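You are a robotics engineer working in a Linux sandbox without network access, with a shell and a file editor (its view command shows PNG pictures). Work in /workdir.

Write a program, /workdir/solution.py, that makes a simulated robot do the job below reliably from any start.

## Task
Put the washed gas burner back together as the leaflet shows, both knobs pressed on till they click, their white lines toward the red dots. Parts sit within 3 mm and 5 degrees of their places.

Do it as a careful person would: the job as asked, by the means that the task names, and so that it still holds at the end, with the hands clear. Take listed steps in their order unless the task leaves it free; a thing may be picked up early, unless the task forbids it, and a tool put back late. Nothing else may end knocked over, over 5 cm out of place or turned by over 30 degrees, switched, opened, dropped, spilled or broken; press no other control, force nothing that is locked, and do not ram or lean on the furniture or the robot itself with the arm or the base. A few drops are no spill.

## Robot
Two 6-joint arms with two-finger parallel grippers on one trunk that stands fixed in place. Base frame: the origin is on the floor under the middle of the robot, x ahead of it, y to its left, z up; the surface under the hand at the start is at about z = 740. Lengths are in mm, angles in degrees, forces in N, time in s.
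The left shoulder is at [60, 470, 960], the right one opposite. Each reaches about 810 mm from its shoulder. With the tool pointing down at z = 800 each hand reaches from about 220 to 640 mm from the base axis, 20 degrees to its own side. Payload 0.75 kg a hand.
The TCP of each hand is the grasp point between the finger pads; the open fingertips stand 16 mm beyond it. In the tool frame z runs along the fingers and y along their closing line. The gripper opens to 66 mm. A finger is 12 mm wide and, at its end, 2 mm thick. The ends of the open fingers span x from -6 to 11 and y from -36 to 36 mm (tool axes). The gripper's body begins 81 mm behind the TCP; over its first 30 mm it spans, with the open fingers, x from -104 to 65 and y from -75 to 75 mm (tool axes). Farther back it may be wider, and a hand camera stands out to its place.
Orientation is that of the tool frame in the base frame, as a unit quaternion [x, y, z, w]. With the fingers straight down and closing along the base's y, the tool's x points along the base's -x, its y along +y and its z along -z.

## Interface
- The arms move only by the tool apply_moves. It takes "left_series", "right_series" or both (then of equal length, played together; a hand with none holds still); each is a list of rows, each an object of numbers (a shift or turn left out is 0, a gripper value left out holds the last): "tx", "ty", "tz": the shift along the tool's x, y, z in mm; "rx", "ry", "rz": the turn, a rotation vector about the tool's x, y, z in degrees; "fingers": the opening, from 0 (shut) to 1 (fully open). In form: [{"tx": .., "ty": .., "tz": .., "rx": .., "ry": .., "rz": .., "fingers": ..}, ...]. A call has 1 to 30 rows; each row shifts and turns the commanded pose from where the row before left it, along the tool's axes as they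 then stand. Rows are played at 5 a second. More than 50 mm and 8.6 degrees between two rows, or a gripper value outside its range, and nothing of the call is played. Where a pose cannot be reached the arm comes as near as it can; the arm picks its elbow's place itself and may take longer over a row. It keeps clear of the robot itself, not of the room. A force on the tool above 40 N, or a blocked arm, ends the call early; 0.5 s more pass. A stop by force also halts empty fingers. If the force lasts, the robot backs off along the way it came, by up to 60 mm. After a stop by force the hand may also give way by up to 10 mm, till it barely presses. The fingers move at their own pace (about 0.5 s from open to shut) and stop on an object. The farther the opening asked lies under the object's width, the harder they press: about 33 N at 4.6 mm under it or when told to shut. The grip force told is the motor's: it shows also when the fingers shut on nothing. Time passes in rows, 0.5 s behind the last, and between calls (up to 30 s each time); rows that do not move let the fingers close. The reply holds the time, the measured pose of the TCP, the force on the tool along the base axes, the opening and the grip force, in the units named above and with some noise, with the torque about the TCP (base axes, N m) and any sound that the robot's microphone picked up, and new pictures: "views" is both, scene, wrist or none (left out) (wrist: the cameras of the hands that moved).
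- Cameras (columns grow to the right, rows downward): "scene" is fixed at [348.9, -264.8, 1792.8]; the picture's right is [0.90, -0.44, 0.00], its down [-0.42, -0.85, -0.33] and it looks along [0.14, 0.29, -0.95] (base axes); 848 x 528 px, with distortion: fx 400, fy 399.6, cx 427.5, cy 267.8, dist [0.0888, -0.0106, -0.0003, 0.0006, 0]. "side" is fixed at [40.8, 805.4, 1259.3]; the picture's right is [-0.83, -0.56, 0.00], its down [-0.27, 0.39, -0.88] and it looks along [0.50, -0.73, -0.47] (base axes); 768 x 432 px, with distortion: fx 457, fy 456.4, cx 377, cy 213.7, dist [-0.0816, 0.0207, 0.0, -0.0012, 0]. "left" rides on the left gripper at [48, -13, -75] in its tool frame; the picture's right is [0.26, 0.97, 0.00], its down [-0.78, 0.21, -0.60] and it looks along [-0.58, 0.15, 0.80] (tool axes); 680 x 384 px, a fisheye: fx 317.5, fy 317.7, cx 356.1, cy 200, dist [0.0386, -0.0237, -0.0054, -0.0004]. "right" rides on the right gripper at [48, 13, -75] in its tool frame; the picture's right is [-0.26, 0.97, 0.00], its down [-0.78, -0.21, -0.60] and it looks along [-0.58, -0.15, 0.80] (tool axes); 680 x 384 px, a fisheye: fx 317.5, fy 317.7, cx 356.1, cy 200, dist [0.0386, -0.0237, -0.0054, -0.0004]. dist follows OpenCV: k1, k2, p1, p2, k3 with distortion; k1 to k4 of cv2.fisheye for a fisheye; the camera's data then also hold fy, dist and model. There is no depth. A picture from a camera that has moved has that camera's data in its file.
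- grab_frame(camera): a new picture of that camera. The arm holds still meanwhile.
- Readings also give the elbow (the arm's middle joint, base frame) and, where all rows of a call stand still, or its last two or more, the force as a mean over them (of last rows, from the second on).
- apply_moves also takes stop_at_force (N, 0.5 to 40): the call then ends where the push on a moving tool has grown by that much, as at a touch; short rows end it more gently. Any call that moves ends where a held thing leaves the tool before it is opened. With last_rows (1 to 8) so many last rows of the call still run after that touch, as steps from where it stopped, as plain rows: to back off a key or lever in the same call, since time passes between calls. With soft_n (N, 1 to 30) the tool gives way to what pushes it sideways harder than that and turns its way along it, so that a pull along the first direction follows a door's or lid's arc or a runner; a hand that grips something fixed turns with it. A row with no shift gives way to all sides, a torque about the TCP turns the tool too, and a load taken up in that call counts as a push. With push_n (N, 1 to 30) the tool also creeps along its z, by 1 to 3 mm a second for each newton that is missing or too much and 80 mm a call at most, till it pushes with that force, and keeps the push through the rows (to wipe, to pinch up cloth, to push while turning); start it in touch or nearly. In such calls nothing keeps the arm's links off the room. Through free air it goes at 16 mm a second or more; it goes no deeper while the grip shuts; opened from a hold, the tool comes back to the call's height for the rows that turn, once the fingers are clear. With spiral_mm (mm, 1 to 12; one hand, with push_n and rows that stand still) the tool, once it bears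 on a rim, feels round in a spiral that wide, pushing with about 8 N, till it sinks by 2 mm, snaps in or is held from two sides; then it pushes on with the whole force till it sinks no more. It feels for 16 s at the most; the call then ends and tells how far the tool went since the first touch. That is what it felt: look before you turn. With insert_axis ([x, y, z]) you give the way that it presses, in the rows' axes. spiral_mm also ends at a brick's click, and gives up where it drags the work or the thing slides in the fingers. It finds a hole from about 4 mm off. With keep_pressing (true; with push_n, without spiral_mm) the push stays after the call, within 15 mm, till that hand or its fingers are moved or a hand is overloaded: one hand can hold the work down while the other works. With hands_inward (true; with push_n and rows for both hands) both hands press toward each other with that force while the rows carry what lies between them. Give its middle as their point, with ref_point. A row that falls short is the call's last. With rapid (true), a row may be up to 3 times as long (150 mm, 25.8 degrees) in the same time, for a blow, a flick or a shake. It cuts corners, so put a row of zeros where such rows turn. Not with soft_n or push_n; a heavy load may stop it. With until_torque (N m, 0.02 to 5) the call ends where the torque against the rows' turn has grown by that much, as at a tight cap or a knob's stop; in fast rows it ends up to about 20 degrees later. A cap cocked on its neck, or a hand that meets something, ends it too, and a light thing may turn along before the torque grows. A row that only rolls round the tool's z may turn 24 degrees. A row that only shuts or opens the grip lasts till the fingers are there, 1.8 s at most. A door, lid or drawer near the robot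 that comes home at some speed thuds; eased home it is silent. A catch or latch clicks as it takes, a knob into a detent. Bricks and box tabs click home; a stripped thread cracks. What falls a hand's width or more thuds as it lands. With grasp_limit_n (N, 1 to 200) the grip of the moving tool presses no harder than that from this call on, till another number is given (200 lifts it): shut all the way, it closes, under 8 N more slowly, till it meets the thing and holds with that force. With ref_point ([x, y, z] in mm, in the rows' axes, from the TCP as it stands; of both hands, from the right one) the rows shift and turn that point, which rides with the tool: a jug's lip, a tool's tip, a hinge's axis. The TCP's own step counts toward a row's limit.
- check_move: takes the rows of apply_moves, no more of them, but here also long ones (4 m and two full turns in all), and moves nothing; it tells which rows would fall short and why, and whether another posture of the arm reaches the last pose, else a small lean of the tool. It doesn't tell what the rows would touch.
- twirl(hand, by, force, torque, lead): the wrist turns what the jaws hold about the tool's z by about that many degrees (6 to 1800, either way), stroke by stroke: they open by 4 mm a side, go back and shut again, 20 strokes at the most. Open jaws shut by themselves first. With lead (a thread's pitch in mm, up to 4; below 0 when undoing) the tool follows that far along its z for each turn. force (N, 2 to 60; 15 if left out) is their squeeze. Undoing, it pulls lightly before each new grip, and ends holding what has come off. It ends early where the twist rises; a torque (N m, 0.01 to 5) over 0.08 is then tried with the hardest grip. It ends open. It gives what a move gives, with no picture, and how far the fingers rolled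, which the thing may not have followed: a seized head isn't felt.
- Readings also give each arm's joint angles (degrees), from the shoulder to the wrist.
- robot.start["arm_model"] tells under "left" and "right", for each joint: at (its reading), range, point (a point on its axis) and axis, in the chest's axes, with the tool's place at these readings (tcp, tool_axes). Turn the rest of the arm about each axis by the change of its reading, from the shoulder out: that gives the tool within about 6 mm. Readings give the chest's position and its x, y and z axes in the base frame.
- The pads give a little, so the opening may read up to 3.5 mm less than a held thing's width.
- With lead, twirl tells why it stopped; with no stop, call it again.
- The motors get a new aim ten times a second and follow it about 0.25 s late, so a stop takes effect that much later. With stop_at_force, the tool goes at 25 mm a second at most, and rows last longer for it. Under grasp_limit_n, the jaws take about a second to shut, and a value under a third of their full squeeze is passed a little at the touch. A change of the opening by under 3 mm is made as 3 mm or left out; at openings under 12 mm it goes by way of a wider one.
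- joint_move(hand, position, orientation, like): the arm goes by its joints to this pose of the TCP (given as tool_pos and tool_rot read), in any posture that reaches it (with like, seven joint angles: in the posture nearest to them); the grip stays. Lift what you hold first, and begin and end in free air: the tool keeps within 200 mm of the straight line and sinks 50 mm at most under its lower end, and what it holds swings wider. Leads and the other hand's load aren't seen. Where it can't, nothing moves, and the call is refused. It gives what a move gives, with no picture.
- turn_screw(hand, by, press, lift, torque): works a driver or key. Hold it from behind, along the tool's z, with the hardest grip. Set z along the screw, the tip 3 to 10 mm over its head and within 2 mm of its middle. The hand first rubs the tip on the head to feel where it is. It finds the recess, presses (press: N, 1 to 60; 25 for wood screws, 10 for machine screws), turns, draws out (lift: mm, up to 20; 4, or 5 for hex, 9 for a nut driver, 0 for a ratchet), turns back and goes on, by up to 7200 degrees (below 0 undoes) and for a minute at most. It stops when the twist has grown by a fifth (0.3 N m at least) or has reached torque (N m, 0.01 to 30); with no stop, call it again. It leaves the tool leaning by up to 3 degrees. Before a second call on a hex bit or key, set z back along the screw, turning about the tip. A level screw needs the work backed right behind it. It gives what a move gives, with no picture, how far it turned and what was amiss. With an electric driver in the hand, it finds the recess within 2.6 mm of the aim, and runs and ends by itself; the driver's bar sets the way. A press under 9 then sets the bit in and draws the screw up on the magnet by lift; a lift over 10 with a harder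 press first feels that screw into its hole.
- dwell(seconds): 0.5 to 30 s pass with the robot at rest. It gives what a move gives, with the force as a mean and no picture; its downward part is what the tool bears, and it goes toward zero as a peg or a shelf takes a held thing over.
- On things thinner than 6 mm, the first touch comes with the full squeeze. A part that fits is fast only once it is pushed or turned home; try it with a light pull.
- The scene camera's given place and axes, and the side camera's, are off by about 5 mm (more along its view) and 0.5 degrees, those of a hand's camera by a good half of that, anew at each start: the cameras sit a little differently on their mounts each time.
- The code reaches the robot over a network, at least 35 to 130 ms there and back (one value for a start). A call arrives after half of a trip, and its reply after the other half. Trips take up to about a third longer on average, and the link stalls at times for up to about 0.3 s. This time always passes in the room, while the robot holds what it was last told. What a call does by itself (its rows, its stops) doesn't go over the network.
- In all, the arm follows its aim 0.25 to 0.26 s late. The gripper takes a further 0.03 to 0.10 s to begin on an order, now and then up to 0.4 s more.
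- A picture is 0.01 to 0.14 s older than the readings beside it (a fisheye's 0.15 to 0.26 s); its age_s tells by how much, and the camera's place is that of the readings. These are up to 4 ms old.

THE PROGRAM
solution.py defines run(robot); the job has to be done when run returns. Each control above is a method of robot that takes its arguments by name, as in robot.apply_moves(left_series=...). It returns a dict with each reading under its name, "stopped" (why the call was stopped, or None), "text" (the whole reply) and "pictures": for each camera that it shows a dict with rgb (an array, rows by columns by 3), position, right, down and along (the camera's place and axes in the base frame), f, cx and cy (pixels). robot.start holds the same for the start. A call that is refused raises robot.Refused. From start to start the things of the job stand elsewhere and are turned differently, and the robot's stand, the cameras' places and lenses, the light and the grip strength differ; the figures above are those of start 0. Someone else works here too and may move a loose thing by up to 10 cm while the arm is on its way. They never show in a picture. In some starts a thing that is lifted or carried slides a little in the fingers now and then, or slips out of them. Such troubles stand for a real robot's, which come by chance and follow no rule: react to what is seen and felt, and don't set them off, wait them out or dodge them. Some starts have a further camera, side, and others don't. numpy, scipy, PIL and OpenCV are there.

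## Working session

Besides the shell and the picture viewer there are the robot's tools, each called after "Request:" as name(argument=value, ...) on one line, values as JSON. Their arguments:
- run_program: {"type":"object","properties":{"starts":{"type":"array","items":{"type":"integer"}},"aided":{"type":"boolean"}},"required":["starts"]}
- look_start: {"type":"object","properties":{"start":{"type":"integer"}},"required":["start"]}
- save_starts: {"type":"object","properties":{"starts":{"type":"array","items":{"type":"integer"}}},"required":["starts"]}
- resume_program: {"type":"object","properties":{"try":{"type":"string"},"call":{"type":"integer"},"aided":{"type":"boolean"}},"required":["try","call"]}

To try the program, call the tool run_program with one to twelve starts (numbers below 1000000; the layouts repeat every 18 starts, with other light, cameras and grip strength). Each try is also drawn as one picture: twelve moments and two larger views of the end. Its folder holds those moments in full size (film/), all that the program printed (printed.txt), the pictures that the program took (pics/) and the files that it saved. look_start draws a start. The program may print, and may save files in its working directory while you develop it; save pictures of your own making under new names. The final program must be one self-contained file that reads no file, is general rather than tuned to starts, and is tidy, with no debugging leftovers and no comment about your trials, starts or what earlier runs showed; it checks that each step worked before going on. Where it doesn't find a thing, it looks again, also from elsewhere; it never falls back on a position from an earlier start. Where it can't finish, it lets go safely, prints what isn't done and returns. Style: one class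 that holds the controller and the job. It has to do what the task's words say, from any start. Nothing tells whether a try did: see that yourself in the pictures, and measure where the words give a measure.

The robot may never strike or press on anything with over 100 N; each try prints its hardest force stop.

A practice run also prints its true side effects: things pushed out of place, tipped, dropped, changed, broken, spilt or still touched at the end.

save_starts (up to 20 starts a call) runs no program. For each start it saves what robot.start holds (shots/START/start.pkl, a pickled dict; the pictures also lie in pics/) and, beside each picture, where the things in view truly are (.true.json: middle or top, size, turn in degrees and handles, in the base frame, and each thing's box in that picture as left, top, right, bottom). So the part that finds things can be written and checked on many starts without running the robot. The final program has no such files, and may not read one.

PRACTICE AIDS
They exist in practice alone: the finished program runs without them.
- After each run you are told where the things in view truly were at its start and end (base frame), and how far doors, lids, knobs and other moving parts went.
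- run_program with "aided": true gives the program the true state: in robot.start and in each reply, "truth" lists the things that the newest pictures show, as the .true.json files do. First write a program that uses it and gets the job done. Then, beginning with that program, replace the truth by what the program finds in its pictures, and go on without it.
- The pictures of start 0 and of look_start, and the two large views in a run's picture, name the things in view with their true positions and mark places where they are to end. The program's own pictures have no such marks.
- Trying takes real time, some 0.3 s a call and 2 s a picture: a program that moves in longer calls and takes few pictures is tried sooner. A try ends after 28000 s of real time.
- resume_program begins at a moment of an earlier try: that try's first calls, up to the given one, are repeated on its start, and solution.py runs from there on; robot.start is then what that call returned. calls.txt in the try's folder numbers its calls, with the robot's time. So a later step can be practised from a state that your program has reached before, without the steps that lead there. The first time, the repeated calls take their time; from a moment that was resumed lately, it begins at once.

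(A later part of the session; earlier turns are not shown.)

View /workdir/runs/022_start201/film.png

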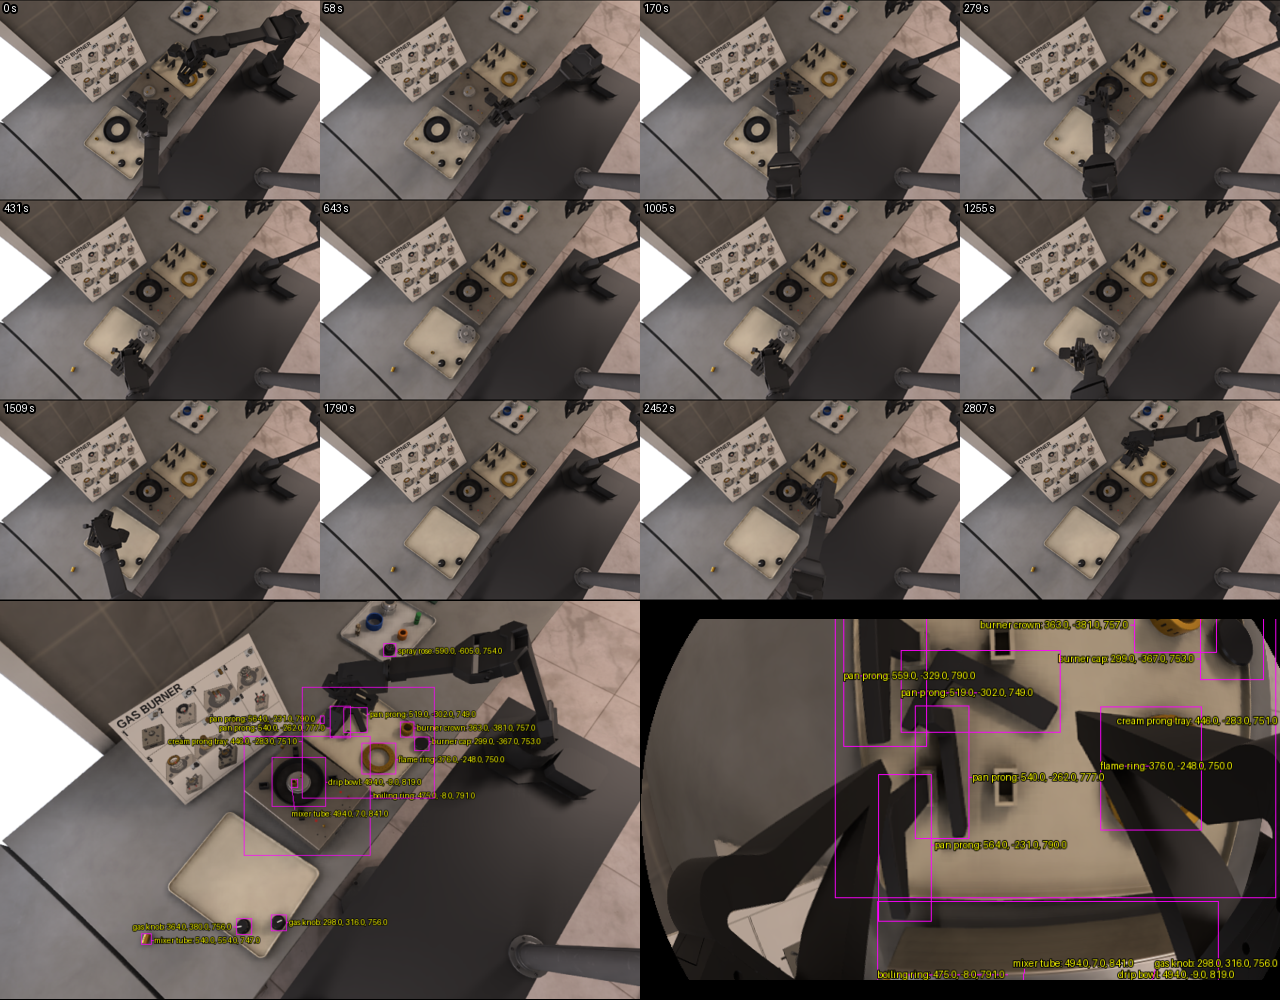

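```bash
cd /workdir; wc -l src/*; cat src/a_geometry.py src/b_shapes.py
```

```text
  203 src/a_geometry.py
  223 src/b_shapes.py
  339 src/c_vision.py
 1090 src/d_job.py
    2 src/e_run.py
 1857 total
"""Puts the washed gas burner back together in the order of its leaflet.

Lengths are in mm and angles in degrees. A pose is a 4 x 4 matrix, a twist is a shift followed by
a rotation vector, and the covariance of a pose is that of a twist in the thing's own axes.
Things are found and measured by laying the outlines of their shapes on the edges in a picture.
"""
from contextlib import suppress
from itertools import chain, product
from types import SimpleNamespace as Record

import cv2
import numpy as np
from scipy.spatial import cKDTree
from scipy.spatial.transform import Rotation

# ------------------------------------------------------------------------------------------ poses


def shift(*xyz):
    xyz = np.asarray(xyz[0] if len(xyz) == 1 else xyz, float)
    pose = np.tile(np.eye(4), xyz.shape[:-1] + (1, 1))
    pose[..., :3, 3] = xyz
    return pose


def turn(axis, degrees):
    angle = np.radians(degrees)
    i, j = {'x': (1, 2), 'y': (2, 0), 'z': (0, 1)}[axis]
    pose = np.tile(np.eye(4), np.shape(angle) + (1, 1))
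    pose[..., i, i] = pose[..., j, j] = np.cos(angle)
    pose[..., j, i], pose[..., i, j] = np.sin(angle), -np.sin(angle)
    return pose


def twist(vector):
    vector = np.asarray(vector, float)
    pose = shift(vector[..., :3])
    pose[..., :3, :3] = Rotation.from_rotvec(vector[..., 3:], degrees=True).as_matrix()
    return pose


def untwist(pose):
    spin = Rotation.from_matrix(pose[..., :3, :3]).as_rotvec(degrees=True)
    return np.concatenate([pose[..., :3, 3], spin], -1)


def between(first, second):
    """The second pose in the axes of the first."""
    return np.linalg.inv(first) @ second


def apply(pose, points):
    """Points (n x 3) carried by one pose or by each of many."""
    return points @ np.swapaxes(pose[..., :3, :3], -1, -2) + pose[..., None, :3, 3]


def spread(sigmas, frame=np.eye(4)):
    """Covariance of a pose that is uncertain along and about the axes of a frame given in it."""
    carry = untwist(frame @ twist(1e-4 * np.diag(sigmas)) @ np.linalg.inv(frame)) / 1e-4
    return carry.T @ carry


def unit(vectors):
    return vectors / (np.linalg.norm(vectors, axis=-1, keepdims=True) + 1e-12)


def ramp(value, low, high):
    return np.clip((value - low) / (high - low), 0, 1)


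def tilt(pose):
    return np.degrees(np.arccos(np.clip(pose[..., 2, 2], -1, 1)))


def heading(pose):
    return np.degrees(np.arctan2(pose[1, 0] - pose[0, 1], pose[0, 0] + pose[1, 1]))


def middle(kind, pose):
    return pose[:3, :3] @ kind.middle + pose[:3, 3]


def level_axes(kind, pose):
    """Axes like the robot's at the lowest level of a part, given in the part's own."""
    foot = *middle(kind, pose)[:2], apply(pose, kind.points)[:, 2].min()
    return between(pose, shift(foot))


def likeliest(cov, misses):
    """Where in a plane to try next for a hole, given the doubt about it and the tries that missed."""
    spots = np.array(list(product(np.arange(-7, 7.1, 0.25), repeat=2)))
    chances = np.exp(-0.5 * np.sum(spots @ np.linalg.inv(cov) * spots, 1))
    for miss in misses:
        chances *= 1 - 0.85 * np.exp(-0.5 * np.sum((spots - miss) ** 2, 1))
    return spots[chances.argmax()]


def pointing(yaw, lean):
    """A tool that points down, its camera at the rear, leaning forward along that yaw."""
    return turn('z', yaw) @ turn('y', 180 - np.asarray(lean, float))


# ------------------------------------------------------------------------------------------- arms

SHOULDERS = {'left': np.array([60., 470, 960]), 'right': np.array([60., -470, 960])}
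JOINT_SIGNS = {'left': np.array([-1, 1, 1, -1, 1, -1]), 'right': np.ones(6)}
UPPER_ARM, ELBOW_OFFSET, FOREARM, HAND_LENGTH = 300, 59.55, 300, 199.8
LOWEST_JOINTS = np.array([-120, -70, 23, -150, 8, -168])
HIGHEST_JOINTS = np.array([120, 66, 155, 150, 122, 168])
JOINT_SAG = np.array([0, 0.135, 0.075, 0.25, 0.2, 0])        # per mm that a degree lifts the hand
JOINT_PLAY = np.array([0.1, 0.05, 0.36, 0.1, 0.13, 0.1])     # friction, to either side
JOINT_DRAG = np.array([0, 0.085, 0, 0, 0, 0])                # more friction, per mm as above

# The hand in the tool's axes. A finger's sections are z, x from, x to, y from and y to (outward
# from half the opening); the boxes of the body are x from, x to, half of y, z from and z to.
FINGER = np.array([(-84, -36, 29, 8, 28), (-57, -28, 25, 6.5, 27), (-49, -24.6, 26.8, 6, 27),
                   (-44, -23, 25.4, 5.6, 27), (-41, -22, 22, 5.4, 27), (-40, -21.6, 21, 5.3, 21.6),
                   (16.2, -2.5, 8.1, 0, 2)])
HAND_BODY = np.array([(-35, 32, 75, -112, -74), (40, 64, 26, -100, -60),
                      (-104, -35, 26, -130, -82), (-42, 42, 40, -240, -110)])
PAD = shift(3, 0, 9)   # the place on the fingers that is laid against a part


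def squared(grip, grasp):
    """A part's pose in the tool's axes, turned and shifted so that the pads lie flat on it."""
    slip = untwist(between(PAD, grip @ grasp @ PAD)) * (1, 0, 1, 0, 1, 0)
    return PAD @ twist(slip) @ np.linalg.inv(grasp @ PAD)


def forward(hand, joints):
    q = np.moveaxis(joints, -1, 0)
    return (shift(SHOULDERS[hand]) @ turn('z', q[0]) @ turn('y', q[1])
            @ shift(ELBOW_OFFSET, 0, UPPER_ARM) @ turn('y', q[2]) @ shift(0, 0, FOREARM)
            @ turn('z', q[3]) @ turn('y', q[4]) @ turn('z', q[5]) @ shift(0, 0, HAND_LENGTH))


def backward(hand, tool):
    """Joint angles for tool poses; beyond reach the elbow comes out straight."""
    wrist = tool[..., :3, 3] - HAND_LENGTH * tool[..., :3, 2] - SHOULDERS[hand]
    x, y, z = np.moveaxis(wrist, -1, 0)
    upper, bend = np.hypot(UPPER_ARM, ELBOW_OFFSET), np.arctan2(ELBOW_OFFSET, UPPER_ARM)
    span = np.clip(np.linalg.norm(wrist, axis=-1), 50, upper + FOREARM - 1e-6)
    rise = np.arccos((upper ** 2 + span ** 2 - FOREARM ** 2) / (2 * upper * span))
    fold = np.arccos((span ** 2 - upper ** 2 - FOREARM ** 2) / (2 * upper * FOREARM))
    arm = np.degrees([np.arctan2(y, x), np.arctan2(np.hypot(x, y), z) - rise - bend, fold + bend])
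    rest = between(turn('z', arm[0]) @ turn('y', arm[1] + arm[2]), tool)
    return np.stack([*arm, np.degrees(np.arctan2(rest[..., 1, 2], rest[..., 0, 2])), tilt(rest),
                     np.degrees(np.arctan2(rest[..., 2, 1], -rest[..., 2, 0]))], -1)


def jacobian(hand, joints, depth=0):
    """How far a point on the tool's axis moves along x, y and z for a degree of each joint."""
    tools = forward(hand, joints[..., None, :] + 1e-3 * np.vstack([np.zeros(6), np.eye(6)]))
    points = (tools @ (0, 0, depth, 1))[..., :3]
    return np.swapaxes(points[..., 1:, :] - points[..., :1, :], -1, -2) / 1e-3


def lags(hand, joints):
    """By how much the commands lead the joints for the arm's weight, and for their friction."""
    levers = jacobian(hand, joints, -110)[..., 2, :]
    return JOINT_SAG * levers, JOINT_PLAY + JOINT_DRAG * np.abs(levers)


def strain(joints):
    """How awkward a posture is; infinite where the arm cannot take it."""
    margin = np.minimum(joints - LOWEST_JOINTS, HIGHEST_JOINTS - joints)
    cost = (ramp(margin, 14, 0) ** 2).sum(-1) + 2 * ramp(joints[..., 2], 70, 30) ** 2
    cost += (joints[..., 3] / 90) ** 2 + 2 * ramp(joints[..., 4], 28, 8) ** 2
    cost += 0.3 * (joints[..., 5] / 150) ** 2
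    return np.where(margin.min(-1) > 0, cost, np.inf)


def clearance(tools, points, inner, outer, load=None):
    """The least gap between the points and the hand at each tool pose.

    The fingers count at all openings from inner to outer. A load is the pose of a held part in
    the tool's axes and the two corners of the box that it fills.
    """
    centres = tools[:, :3, 3]
    near = np.all((points > centres.min(0) - 170) & (points < centres.max(0) + 170), 1)
    local = apply(np.linalg.inv(tools), np.vstack([points[near], (0, 0, -1e4)])).astype(np.float32)
    x, y, z = local[..., 0], np.abs(local[..., 1]), local[..., 2]
    x0, x1, _, y1 = (np.interp(z, FINGER[:, 0], column) for column in FINGER.T[1:])
    gap = np.maximum.reduce([x0 - x, x - x1, inner / 2 - y, y - y1 - outer / 2,
                             z - FINGER[-1, 0], FINGER[0, 0] - z])
    for x0, x1, half, z0, z1 in HAND_BODY:
        gap = np.minimum(gap, np.maximum.reduce([x0 - x, x - x1, y - half, z0 - z, z - z1]))
    if load is not None:
        pose, low, high = load
        own = apply(np.linalg.inv(pose), local)
        gap = np.minimum(gap, np.maximum(low - own, own - high).max(-1))
    return gap.min(1)


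def hand_corners(opening):
    """The corners of the hand in the tool's axes, those of the fingertips last."""
    body = [(x, side * half, z) for x0, x1, half, z0, z1 in HAND_BODY
            for x, side, z in product((x0, x1), (1, -1), (z0, z1))]
    fingers = [(x, side * (opening / 2 + y1), z) for z, x0, x1, _, y1 in FINGER
               for x, side in product((x0, x1), (1, -1))]
    return np.array(body + fingers)


# ----------------------------------------------------------------------------------------- shapes


def solid(rings, look, closed=False):
    """A mesh of quads through a stack of rings of points; look names its colour, if it counts."""
    count, size, _ = rings.shape
    i, j = np.mgrid[:count if closed else count - 1, :size]
    up, on = (i + 1) % count * size, (j + 1) % size
    quads = np.stack([i * size + j, i * size + on, up + on, up + j], -1).reshape(-1, 4)
    points = rings.reshape(-1, 3)
    corners = points[quads]
    normals = unit(np.cross(corners[:, 2] - corners[:, 0], corners[:, 3] - corners[:, 1]))
    faces = {(a, b): face for face, quad in enumerate(quads.tolist())
             for a, b in zip(quad, quad[1:] + quad[:1])}
    edges = np.array([(a, b, face, faces[b, a]) for (a, b), face in faces.items()
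                      if a < b and (b, a) in faces])
    sharp = normals[edges[:, 2:]].prod(1).sum(1) < 0.6
    return Record(points=points, quads=quads, normals=normals, edges=edges, sharp=sharp, look=look)


def lathe(profile, look, at=(0, 0, 0), sides=32, hollow=False):
    """A round solid; its profile (radius, height) runs outward, up and inward again."""
    if not hollow:
        profile = [(1e-3, profile[0][1]), *profile, (1e-3, profile[-1][1])]
    radius, height = np.array(profile, float).T[..., None]
    angle = np.arange(sides) * 2 * np.pi / sides
    radius = radius * (1 + (np.pi / sides) ** 2 / 3)
    rings = np.stack([radius * np.cos(angle), radius * np.sin(angle), height + 0 * angle], -1)
    return solid(rings + at, look, hollow)


def slab(sections, half, look, pose=np.eye(4)):
    """A plate in the x-z plane; each section is a left and a right corner (x, z), bottom first."""
    rings = np.array([[(a, -half, b), (c, -half, d), (c, half, d), (a, half, b)]
                      for a, b, c, d in sections], float)
    ends = [ring.mean(0) + 1e-3 * (ring - ring.mean(0)) for ring in rings[[0, -1]]]
    return solid(apply(pose, np.array([ends[0], *rings, ends[1]])), look)


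def box(x0, x1, half, z0, z1, look, pose=np.eye(4)):
    return slab([(x0, z0, x1, z0), (x0, z1, x1, z1)], half, look, pose)


def basin(profile, half_x, half_y, look):
    """A solid with rounded corners; its profile (radius of the corners, height) runs upward."""
    angles = np.radians([90 * side + angle for side in range(4)
                         for angle in (*np.zeros(7), 22.5, 45, 67.5)])
    corners = np.array([(1, -1), (1, 1), (-1, 1), (-1, -1), (1, -1)]) * (half_x, half_y)
    shares = np.minimum(np.arange(10) / 6, 1)[:, None]
    spine = np.vstack([a + shares * (b - a) for a, b in zip(corners, corners[1:])])
    outward = np.stack([np.cos(angles), np.sin(angles)], -1)
    rings = [np.c_[spine + radius * outward, np.full(40, z)] for radius, z in profile]
    return solid(np.array([rings[0] * (1e-3, 1e-3, 1), *rings, rings[-1] * (1e-3, 1e-3, 1)]), look)


def dot(radius, at, look):
    return lathe([(radius, 0.1), (radius, 0.12)], look, at, 16)


def cloud(shape, spacing=6):
    """Points spread over the faces of a shape."""
    patches = []
    for mesh in shape:
        for a, b, c, d in mesh.points[mesh.quads]:
            u, v = (np.linspace(0, 1, int(max(map(np.linalg.norm, sides)) / spacing * 1.5) + 2)
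                    for sides in ((b - a, c - d), (d - a, c - b)))
            low, high = a + u[:, None] * (b - a), d + u[:, None] * (c - d)
            patches.append((low + v[:, None, None] * (high - low)).reshape(-1, 3))
    points = np.vstack(patches)
    points = points[np.argsort(-points[:, 2] - 0.1 * np.hypot(*points.T[:2]))]
    return points[np.unique(np.round(points / spacing), axis=0, return_index=True)[1]]


def hand_points(opening):
    """Points spread over the hand, in the tool's axes."""
    z, x0, x1, y0, y1 = FINGER.T + opening / 2 * np.array([0, 0, 0, 1, 1])[:, None]
    rings = np.array([(x0, y0, z), (x1, y0, z), (x1, y1, z), (x0, y1, z)]).transpose(2, 0, 1)
    finger = cloud([solid(rings, None)], 8)
    body = cloud([box(*row, None) for row in HAND_BODY], 22)
    return np.vstack([finger, finger * (1, -1, 1), body])


def holds(width, room, contact, leans, yaws=(0,), back=0.0, toll=0.0, risk=0.0):
    """Ways to hold a part, one for each lean and yaw about a contact frame in the part's axes.

    The room is left beside the part as the fingers come, and a shallow hold stays back from the
    contact. The risk counts against taking the part so, and the toll against fitting it so.
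    """
    return [Record(width=width, opening=width + 2 * room, toll=toll, risk=risk,
                   tool=contact @ pointing(yaw, lean) @ shift(0, 0, -back) @ np.linalg.inv(PAD))
            for yaw in yaws for lean in leans]


def kind(name, shape, ways, entry, guided, falls, release=-2, spins=range(0, 360, 15),
         marks=None, turns=(0,), cant=0):
    """A kind of part.

    Its grasps are tool poses in its axes: a row for each way to hold it, a column for each spin
    about its axis. At the entry's height above its seat it can first touch, below the guided
    height it is surely in, and the hand takes it down to the release height at most. The falls
    are the turns by which it can lie tipped over. Upright it is known by its marks, and it may
    stand at each of the turns. It goes in leaning by the cant, against the way that it sags.
    """
    points, spins = cloud(shape, 4), turn('z', np.array(spins))
    low, high = points.min(0), points.max(0)
    for way in ways:
        x, y, z = (apply(np.linalg.inv(way.tool), points) - PAD[:3, 3]).T
        way.approach = max(32, 20 - z[(np.abs(x) < 20) & (np.abs(y) < way.opening / 2 + 9)].min())
    fallen = []
    for fall in falls:
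        tipped = fall @ shift(-(low + high) / 2)
        angles = np.arange(0, 1 if fall is OVER else 360, 15)
        fallen.append(shift(0, 0, -apply(tipped, points)[:, 2].min()) @ turn('z', angles) @ tipped)
    return Record(name=name, shape=shape, points=cloud(shape), skin=cKDTree(points), low=low,
                  high=high, middle=(low + high) / 2, holds=ways, spins=spins,
                  grasps=np.array([spins @ way.tool for way in ways]), entry=entry, guided=guided,
                  release=release, marks=marks or shape, upright=turn('z', np.array(turns)),
                  fallen=fallen, cant=turn('y', cant))


TABLE = 740.0          # heights in the robot's frame
TRAY_FLOOR = 744.0
PLATE = 810.0

# The base's axes start in the middle of the burner, on the plate; x leads away from the knobs.
SOCKETS = [turn('z', angle) @ shift(98, 0, 0) for angle in (315, 225, 45, 135)]
NOZZLES = [shift(0, y, 20.2) for y in (-15, 15)]
SPINDLES = [shift(-138, y, 0) for y in (-55, 55)]
BASE_BODY = [box(-170, 110, 115, -62, 0, None)]
BASE = [lathe([(35, 0), (35, 13.7), (32, 14), (32, 20.2)], None),
        *(box(-13.25, 13.25, 7.8, 0, 17.35, 'dark', at) for at in SOCKETS),
        *(lathe([(3.7, 0), (3.7, 10.7), (3.1, 11.3)], 'brass', at[:3, 3], 16) for at in NOZZLES),
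        *(lathe([(2.85, 0), (2.85, 13.1), (2.25, 13.7)], 'brass', at[:3, 3], 16)
          for at in SPINDLES),
        *(dot(3.7, at[:3, 3] + (28, 0, 0), 'red') for at in SPINDLES),
        *(dot(1.7, (at @ turn('z', angle) @ shift(28.1, 0, 0))[:3, 3], 'dark')
          for at in SPINDLES for angle in (90, 135))]
GAS_INLET = [box(110, 135, 9, -50, -30, None, shift(0, -70, 0))]
HOLDER = [box(-14, 14, 8.5, 0, 18.5, None)]
TRAY = [basin([(12, 0), (18, 9), (18, 11), (17, 12)], 147, 117, 'cream')]
TRAY_RIM = [*(box(x - 3, x + 3, 135, 11, 13, None) for x in (-162, 162)),
            *(box(-165, 165, 3, 11, 13, None, shift(0, y, 0)) for y in (-132, 132))]
LEAFLET = [box(0, 2, 212, 0, 300, 'white', turn('y', 29.5))]
ROBOT_STAND = [box(175, 190, 590, 780, 848, None)]

LEANS = (-50, -35, -20, -10, 0, 10, 20, 28, 35, 42, 48, 54)
FEW_LEANS = (-35, -20, 0, 15, 30, 45)
FLAT_LEANS = (-110, -90, -75, -62, 62, 75, 90, 110)
EDGE_LEANS = (-56, -50, -44, -38, 44, 50, 56)
UPWARD_LEANS = (-150, -120, 120, 150, 180)
OVER = turn('x', 180)
NEVER = np.inf         # the toll of a hold that only serves to turn a part over or to pass it on

BOWL = kind('drip bowl',
            [lathe([(35.5, 0), (62.7, 0), (75, 15.6), (75, 17), (73, 17), (61.7, 2.4),
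                    (35.5, 2.4)], 'dark', sides=48, hollow=True)],
            holds(2, 4.5, shift(0, 70.2, 11.5) @ turn('x', -28), (-15, 0, 15), (0, 180)),
            entry=20.2, guided=7, falls=[])
TUBE = kind('mixer tube',
            [lathe([(7.2, 0), (7.9, 0.7), (7.9, 21.3), (7.2, 22), (5.5, 22), (4.2, 20.5)], 'brass',
                   sides=24), dot(4.2, (0, 0, 20.5), 'dark')],
            [*holds(15.8, 6, shift(0, 0, 15.5), LEANS),
             *holds(15.8, 4, shift(0, 0, 15.5), LEANS, back=3.5, toll=3),
             *holds(15.8, 4, shift(0, 0, 11), (-90, 70, 110), back=3, toll=NEVER),
             *holds(22, 4, shift(0, 0, 11) @ turn('x', 90), (-20, 0, 20), back=3, toll=NEVER,
                    risk=4)],
            entry=11.3, guided=6, falls=[turn('x', 90)])
OTHER_END = shift(0, 0, 22) @ OVER   # both ends of a tube are alike
HEAD_DOTS = [dot(3.7, turn('z', angle)[:3, 0] * 41.3 + (0, 0, 35.3), 'dark')
             for angle in range(0, 360, 60)]
HEAD = kind('burner head',
            [lathe([(32.8, 0), (32.8, 34.7), (50, 34.7), (50, 35.3), (33, 35.3), (33, 40), (32, 41),
                    (30, 41), (29, 40), (29, 35.3), (12.1, 35.3), (12.1, 52.1), (11.2, 53)],
                   'steel', sides=40), *HEAD_DOTS],
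            holds(24.2, 6, shift(0, 0, 49), LEANS), entry=30, guided=4.5, falls=[turn('x', 63.6)],
            marks=HEAD_DOTS, turns=range(0, 60, 6))
RING = kind('flame ring',
            [lathe([(33.3, 0), (51, 0), (51, 7.7), (46.9, 12.5), (33.3, 12.5)], 'brass', sides=48,
                   hollow=True)],
            [*holds(17.7, 5, shift(0, 42.15, 13.2), LEANS, (0, 180)),
             *holds(17.7, 5, shift(0, 42.15, 1) @ OVER, FEW_LEANS, toll=NEVER)],
            entry=6, guided=4.4, falls=[OVER], release=1.5)
CROWN = kind('burner crown', [lathe([(19, 0), (19, 25.2), (18.2, 26)], 'brass')],
             [*holds(38, 5, shift(0, 0, 20), LEANS),
              *holds(38, 5, shift(0, 0, 9), (*FLAT_LEANS, *UPWARD_LEANS), toll=NEVER)],
             entry=17.7, guided=9, falls=[turn('x', 90)])
CAP = kind('burner cap',
           [lathe([(11.2, 0), (11.2, 7.9), (20.5, 7.9), (22, 9.4), (22, 14.3), (20.3, 16)],
                  'dark')],
           [*holds(44, 6, shift(0, 0, 13), LEANS),
            *holds(22.4, 6, shift(0, 0, -2) @ OVER, FEW_LEANS, toll=NEVER)],
           entry=8, guided=3.8, falls=[turn('x', 40), OVER])
PRONG_TOP = [(-10, 73.4, 10, 73.4), (-10, 73.41, 10, 87.8), (-10, 73.42, 4.6, 93),
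             (-10.01, 73.43, -10, 92.2), (-56, 80.7, -56, 89.6)]
PRONG_ARM = shift(-10, 0, 82.8) @ turn('y', 2.9)
PRONG_FACES = turn('x', [90, -90]) @ shift(0, 0, 5.3)   # to take it when it lies flat
PRONG = kind('pan prong', [slab([(-10, 0, 10, 0), *PRONG_TOP], 4.35, 'dark')],
             [*holds(8.7, 8, shift(0, 0, 42), LEANS + FLAT_LEANS, (180,)),
              *holds(8.7, 8, shift(0, 0, 42), LEANS + FLAT_LEANS, toll=3),
              *holds(8.7, 8, shift(0, 0, 62), LEANS + FLAT_LEANS, (180,), toll=3),
              *holds(8.7, 8, shift(-1, 0, 81), LEANS + FLAT_LEANS, (0, 180), toll=7, risk=3),
              *holds(8.7, 8, shift(-38, 0, 85), LEANS + FLAT_LEANS, (0, 180), toll=NEVER, risk=3),
              *holds(8.7, 8, shift(0, 0, 10), UPWARD_LEANS, (0, 180), toll=NEVER),
              *holds(20, 7, shift(0, 0, 40), EDGE_LEANS + FLAT_LEANS, (90, 270), toll=1),
              *holds(20, 7, shift(0, 0, 33), (38, *EDGE_LEANS, *FLAT_LEANS), (90, 270), toll=2),
              *holds(20, 7, shift(0, 0, 58), FLAT_LEANS, (90, 270), toll=4),
              *(way for z, face in product((8, 20, 33, 46, 59), PRONG_FACES)
                for way in holds(20, 4.5, shift(0, 0, z) @ face, FEW_LEANS, (90, 270), toll=9,
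                                 risk=10 - z / 20)),
              *(way for x, face in product((12, 24, 36), PRONG_FACES)
                for way in holds(18.8 - 0.215 * x, 4.5, PRONG_ARM @ shift(-x, 0, 0) @ face,
                                 FEW_LEANS, (0, 180), toll=NEVER, risk=11 + x / 10))],
             entry=17.4, guided=9, spins=[0], turns=range(-102, -77, 6), cant=3,
             falls=[*turn('x', [90, -90, 0, 45, -45]) @ turn('y', -60.3), *turn('y', [90, 183.2])],
             marks=[slab([(-10, 19, 10, 19), *PRONG_TOP], 4.35, 'dark')])
KNOB_LINE = [box(0.2, 12.8, 1.6, 24, 24.15, 'white')]
KNOB = kind('knob',
            [lathe([(19, 0), (19, 4), (17, 7.2), (14.8, 7.2), (15, 21.1), (12.8, 24)], 'dark')],
            [*(way for lean in LEANS
               for way in holds(30.5, 6, shift(0, 0, 17), [lean], toll=(lean / 24) ** 6)),
             *holds(38, 5, shift(0, 0, 2), (*FLAT_LEANS, *UPWARD_LEANS), toll=NEVER)],
            entry=13.7, guided=9, falls=[turn('x', 103), OVER], release=-12)
KEYED = (PRONG, KNOB)   # these have to sit at one heading
```

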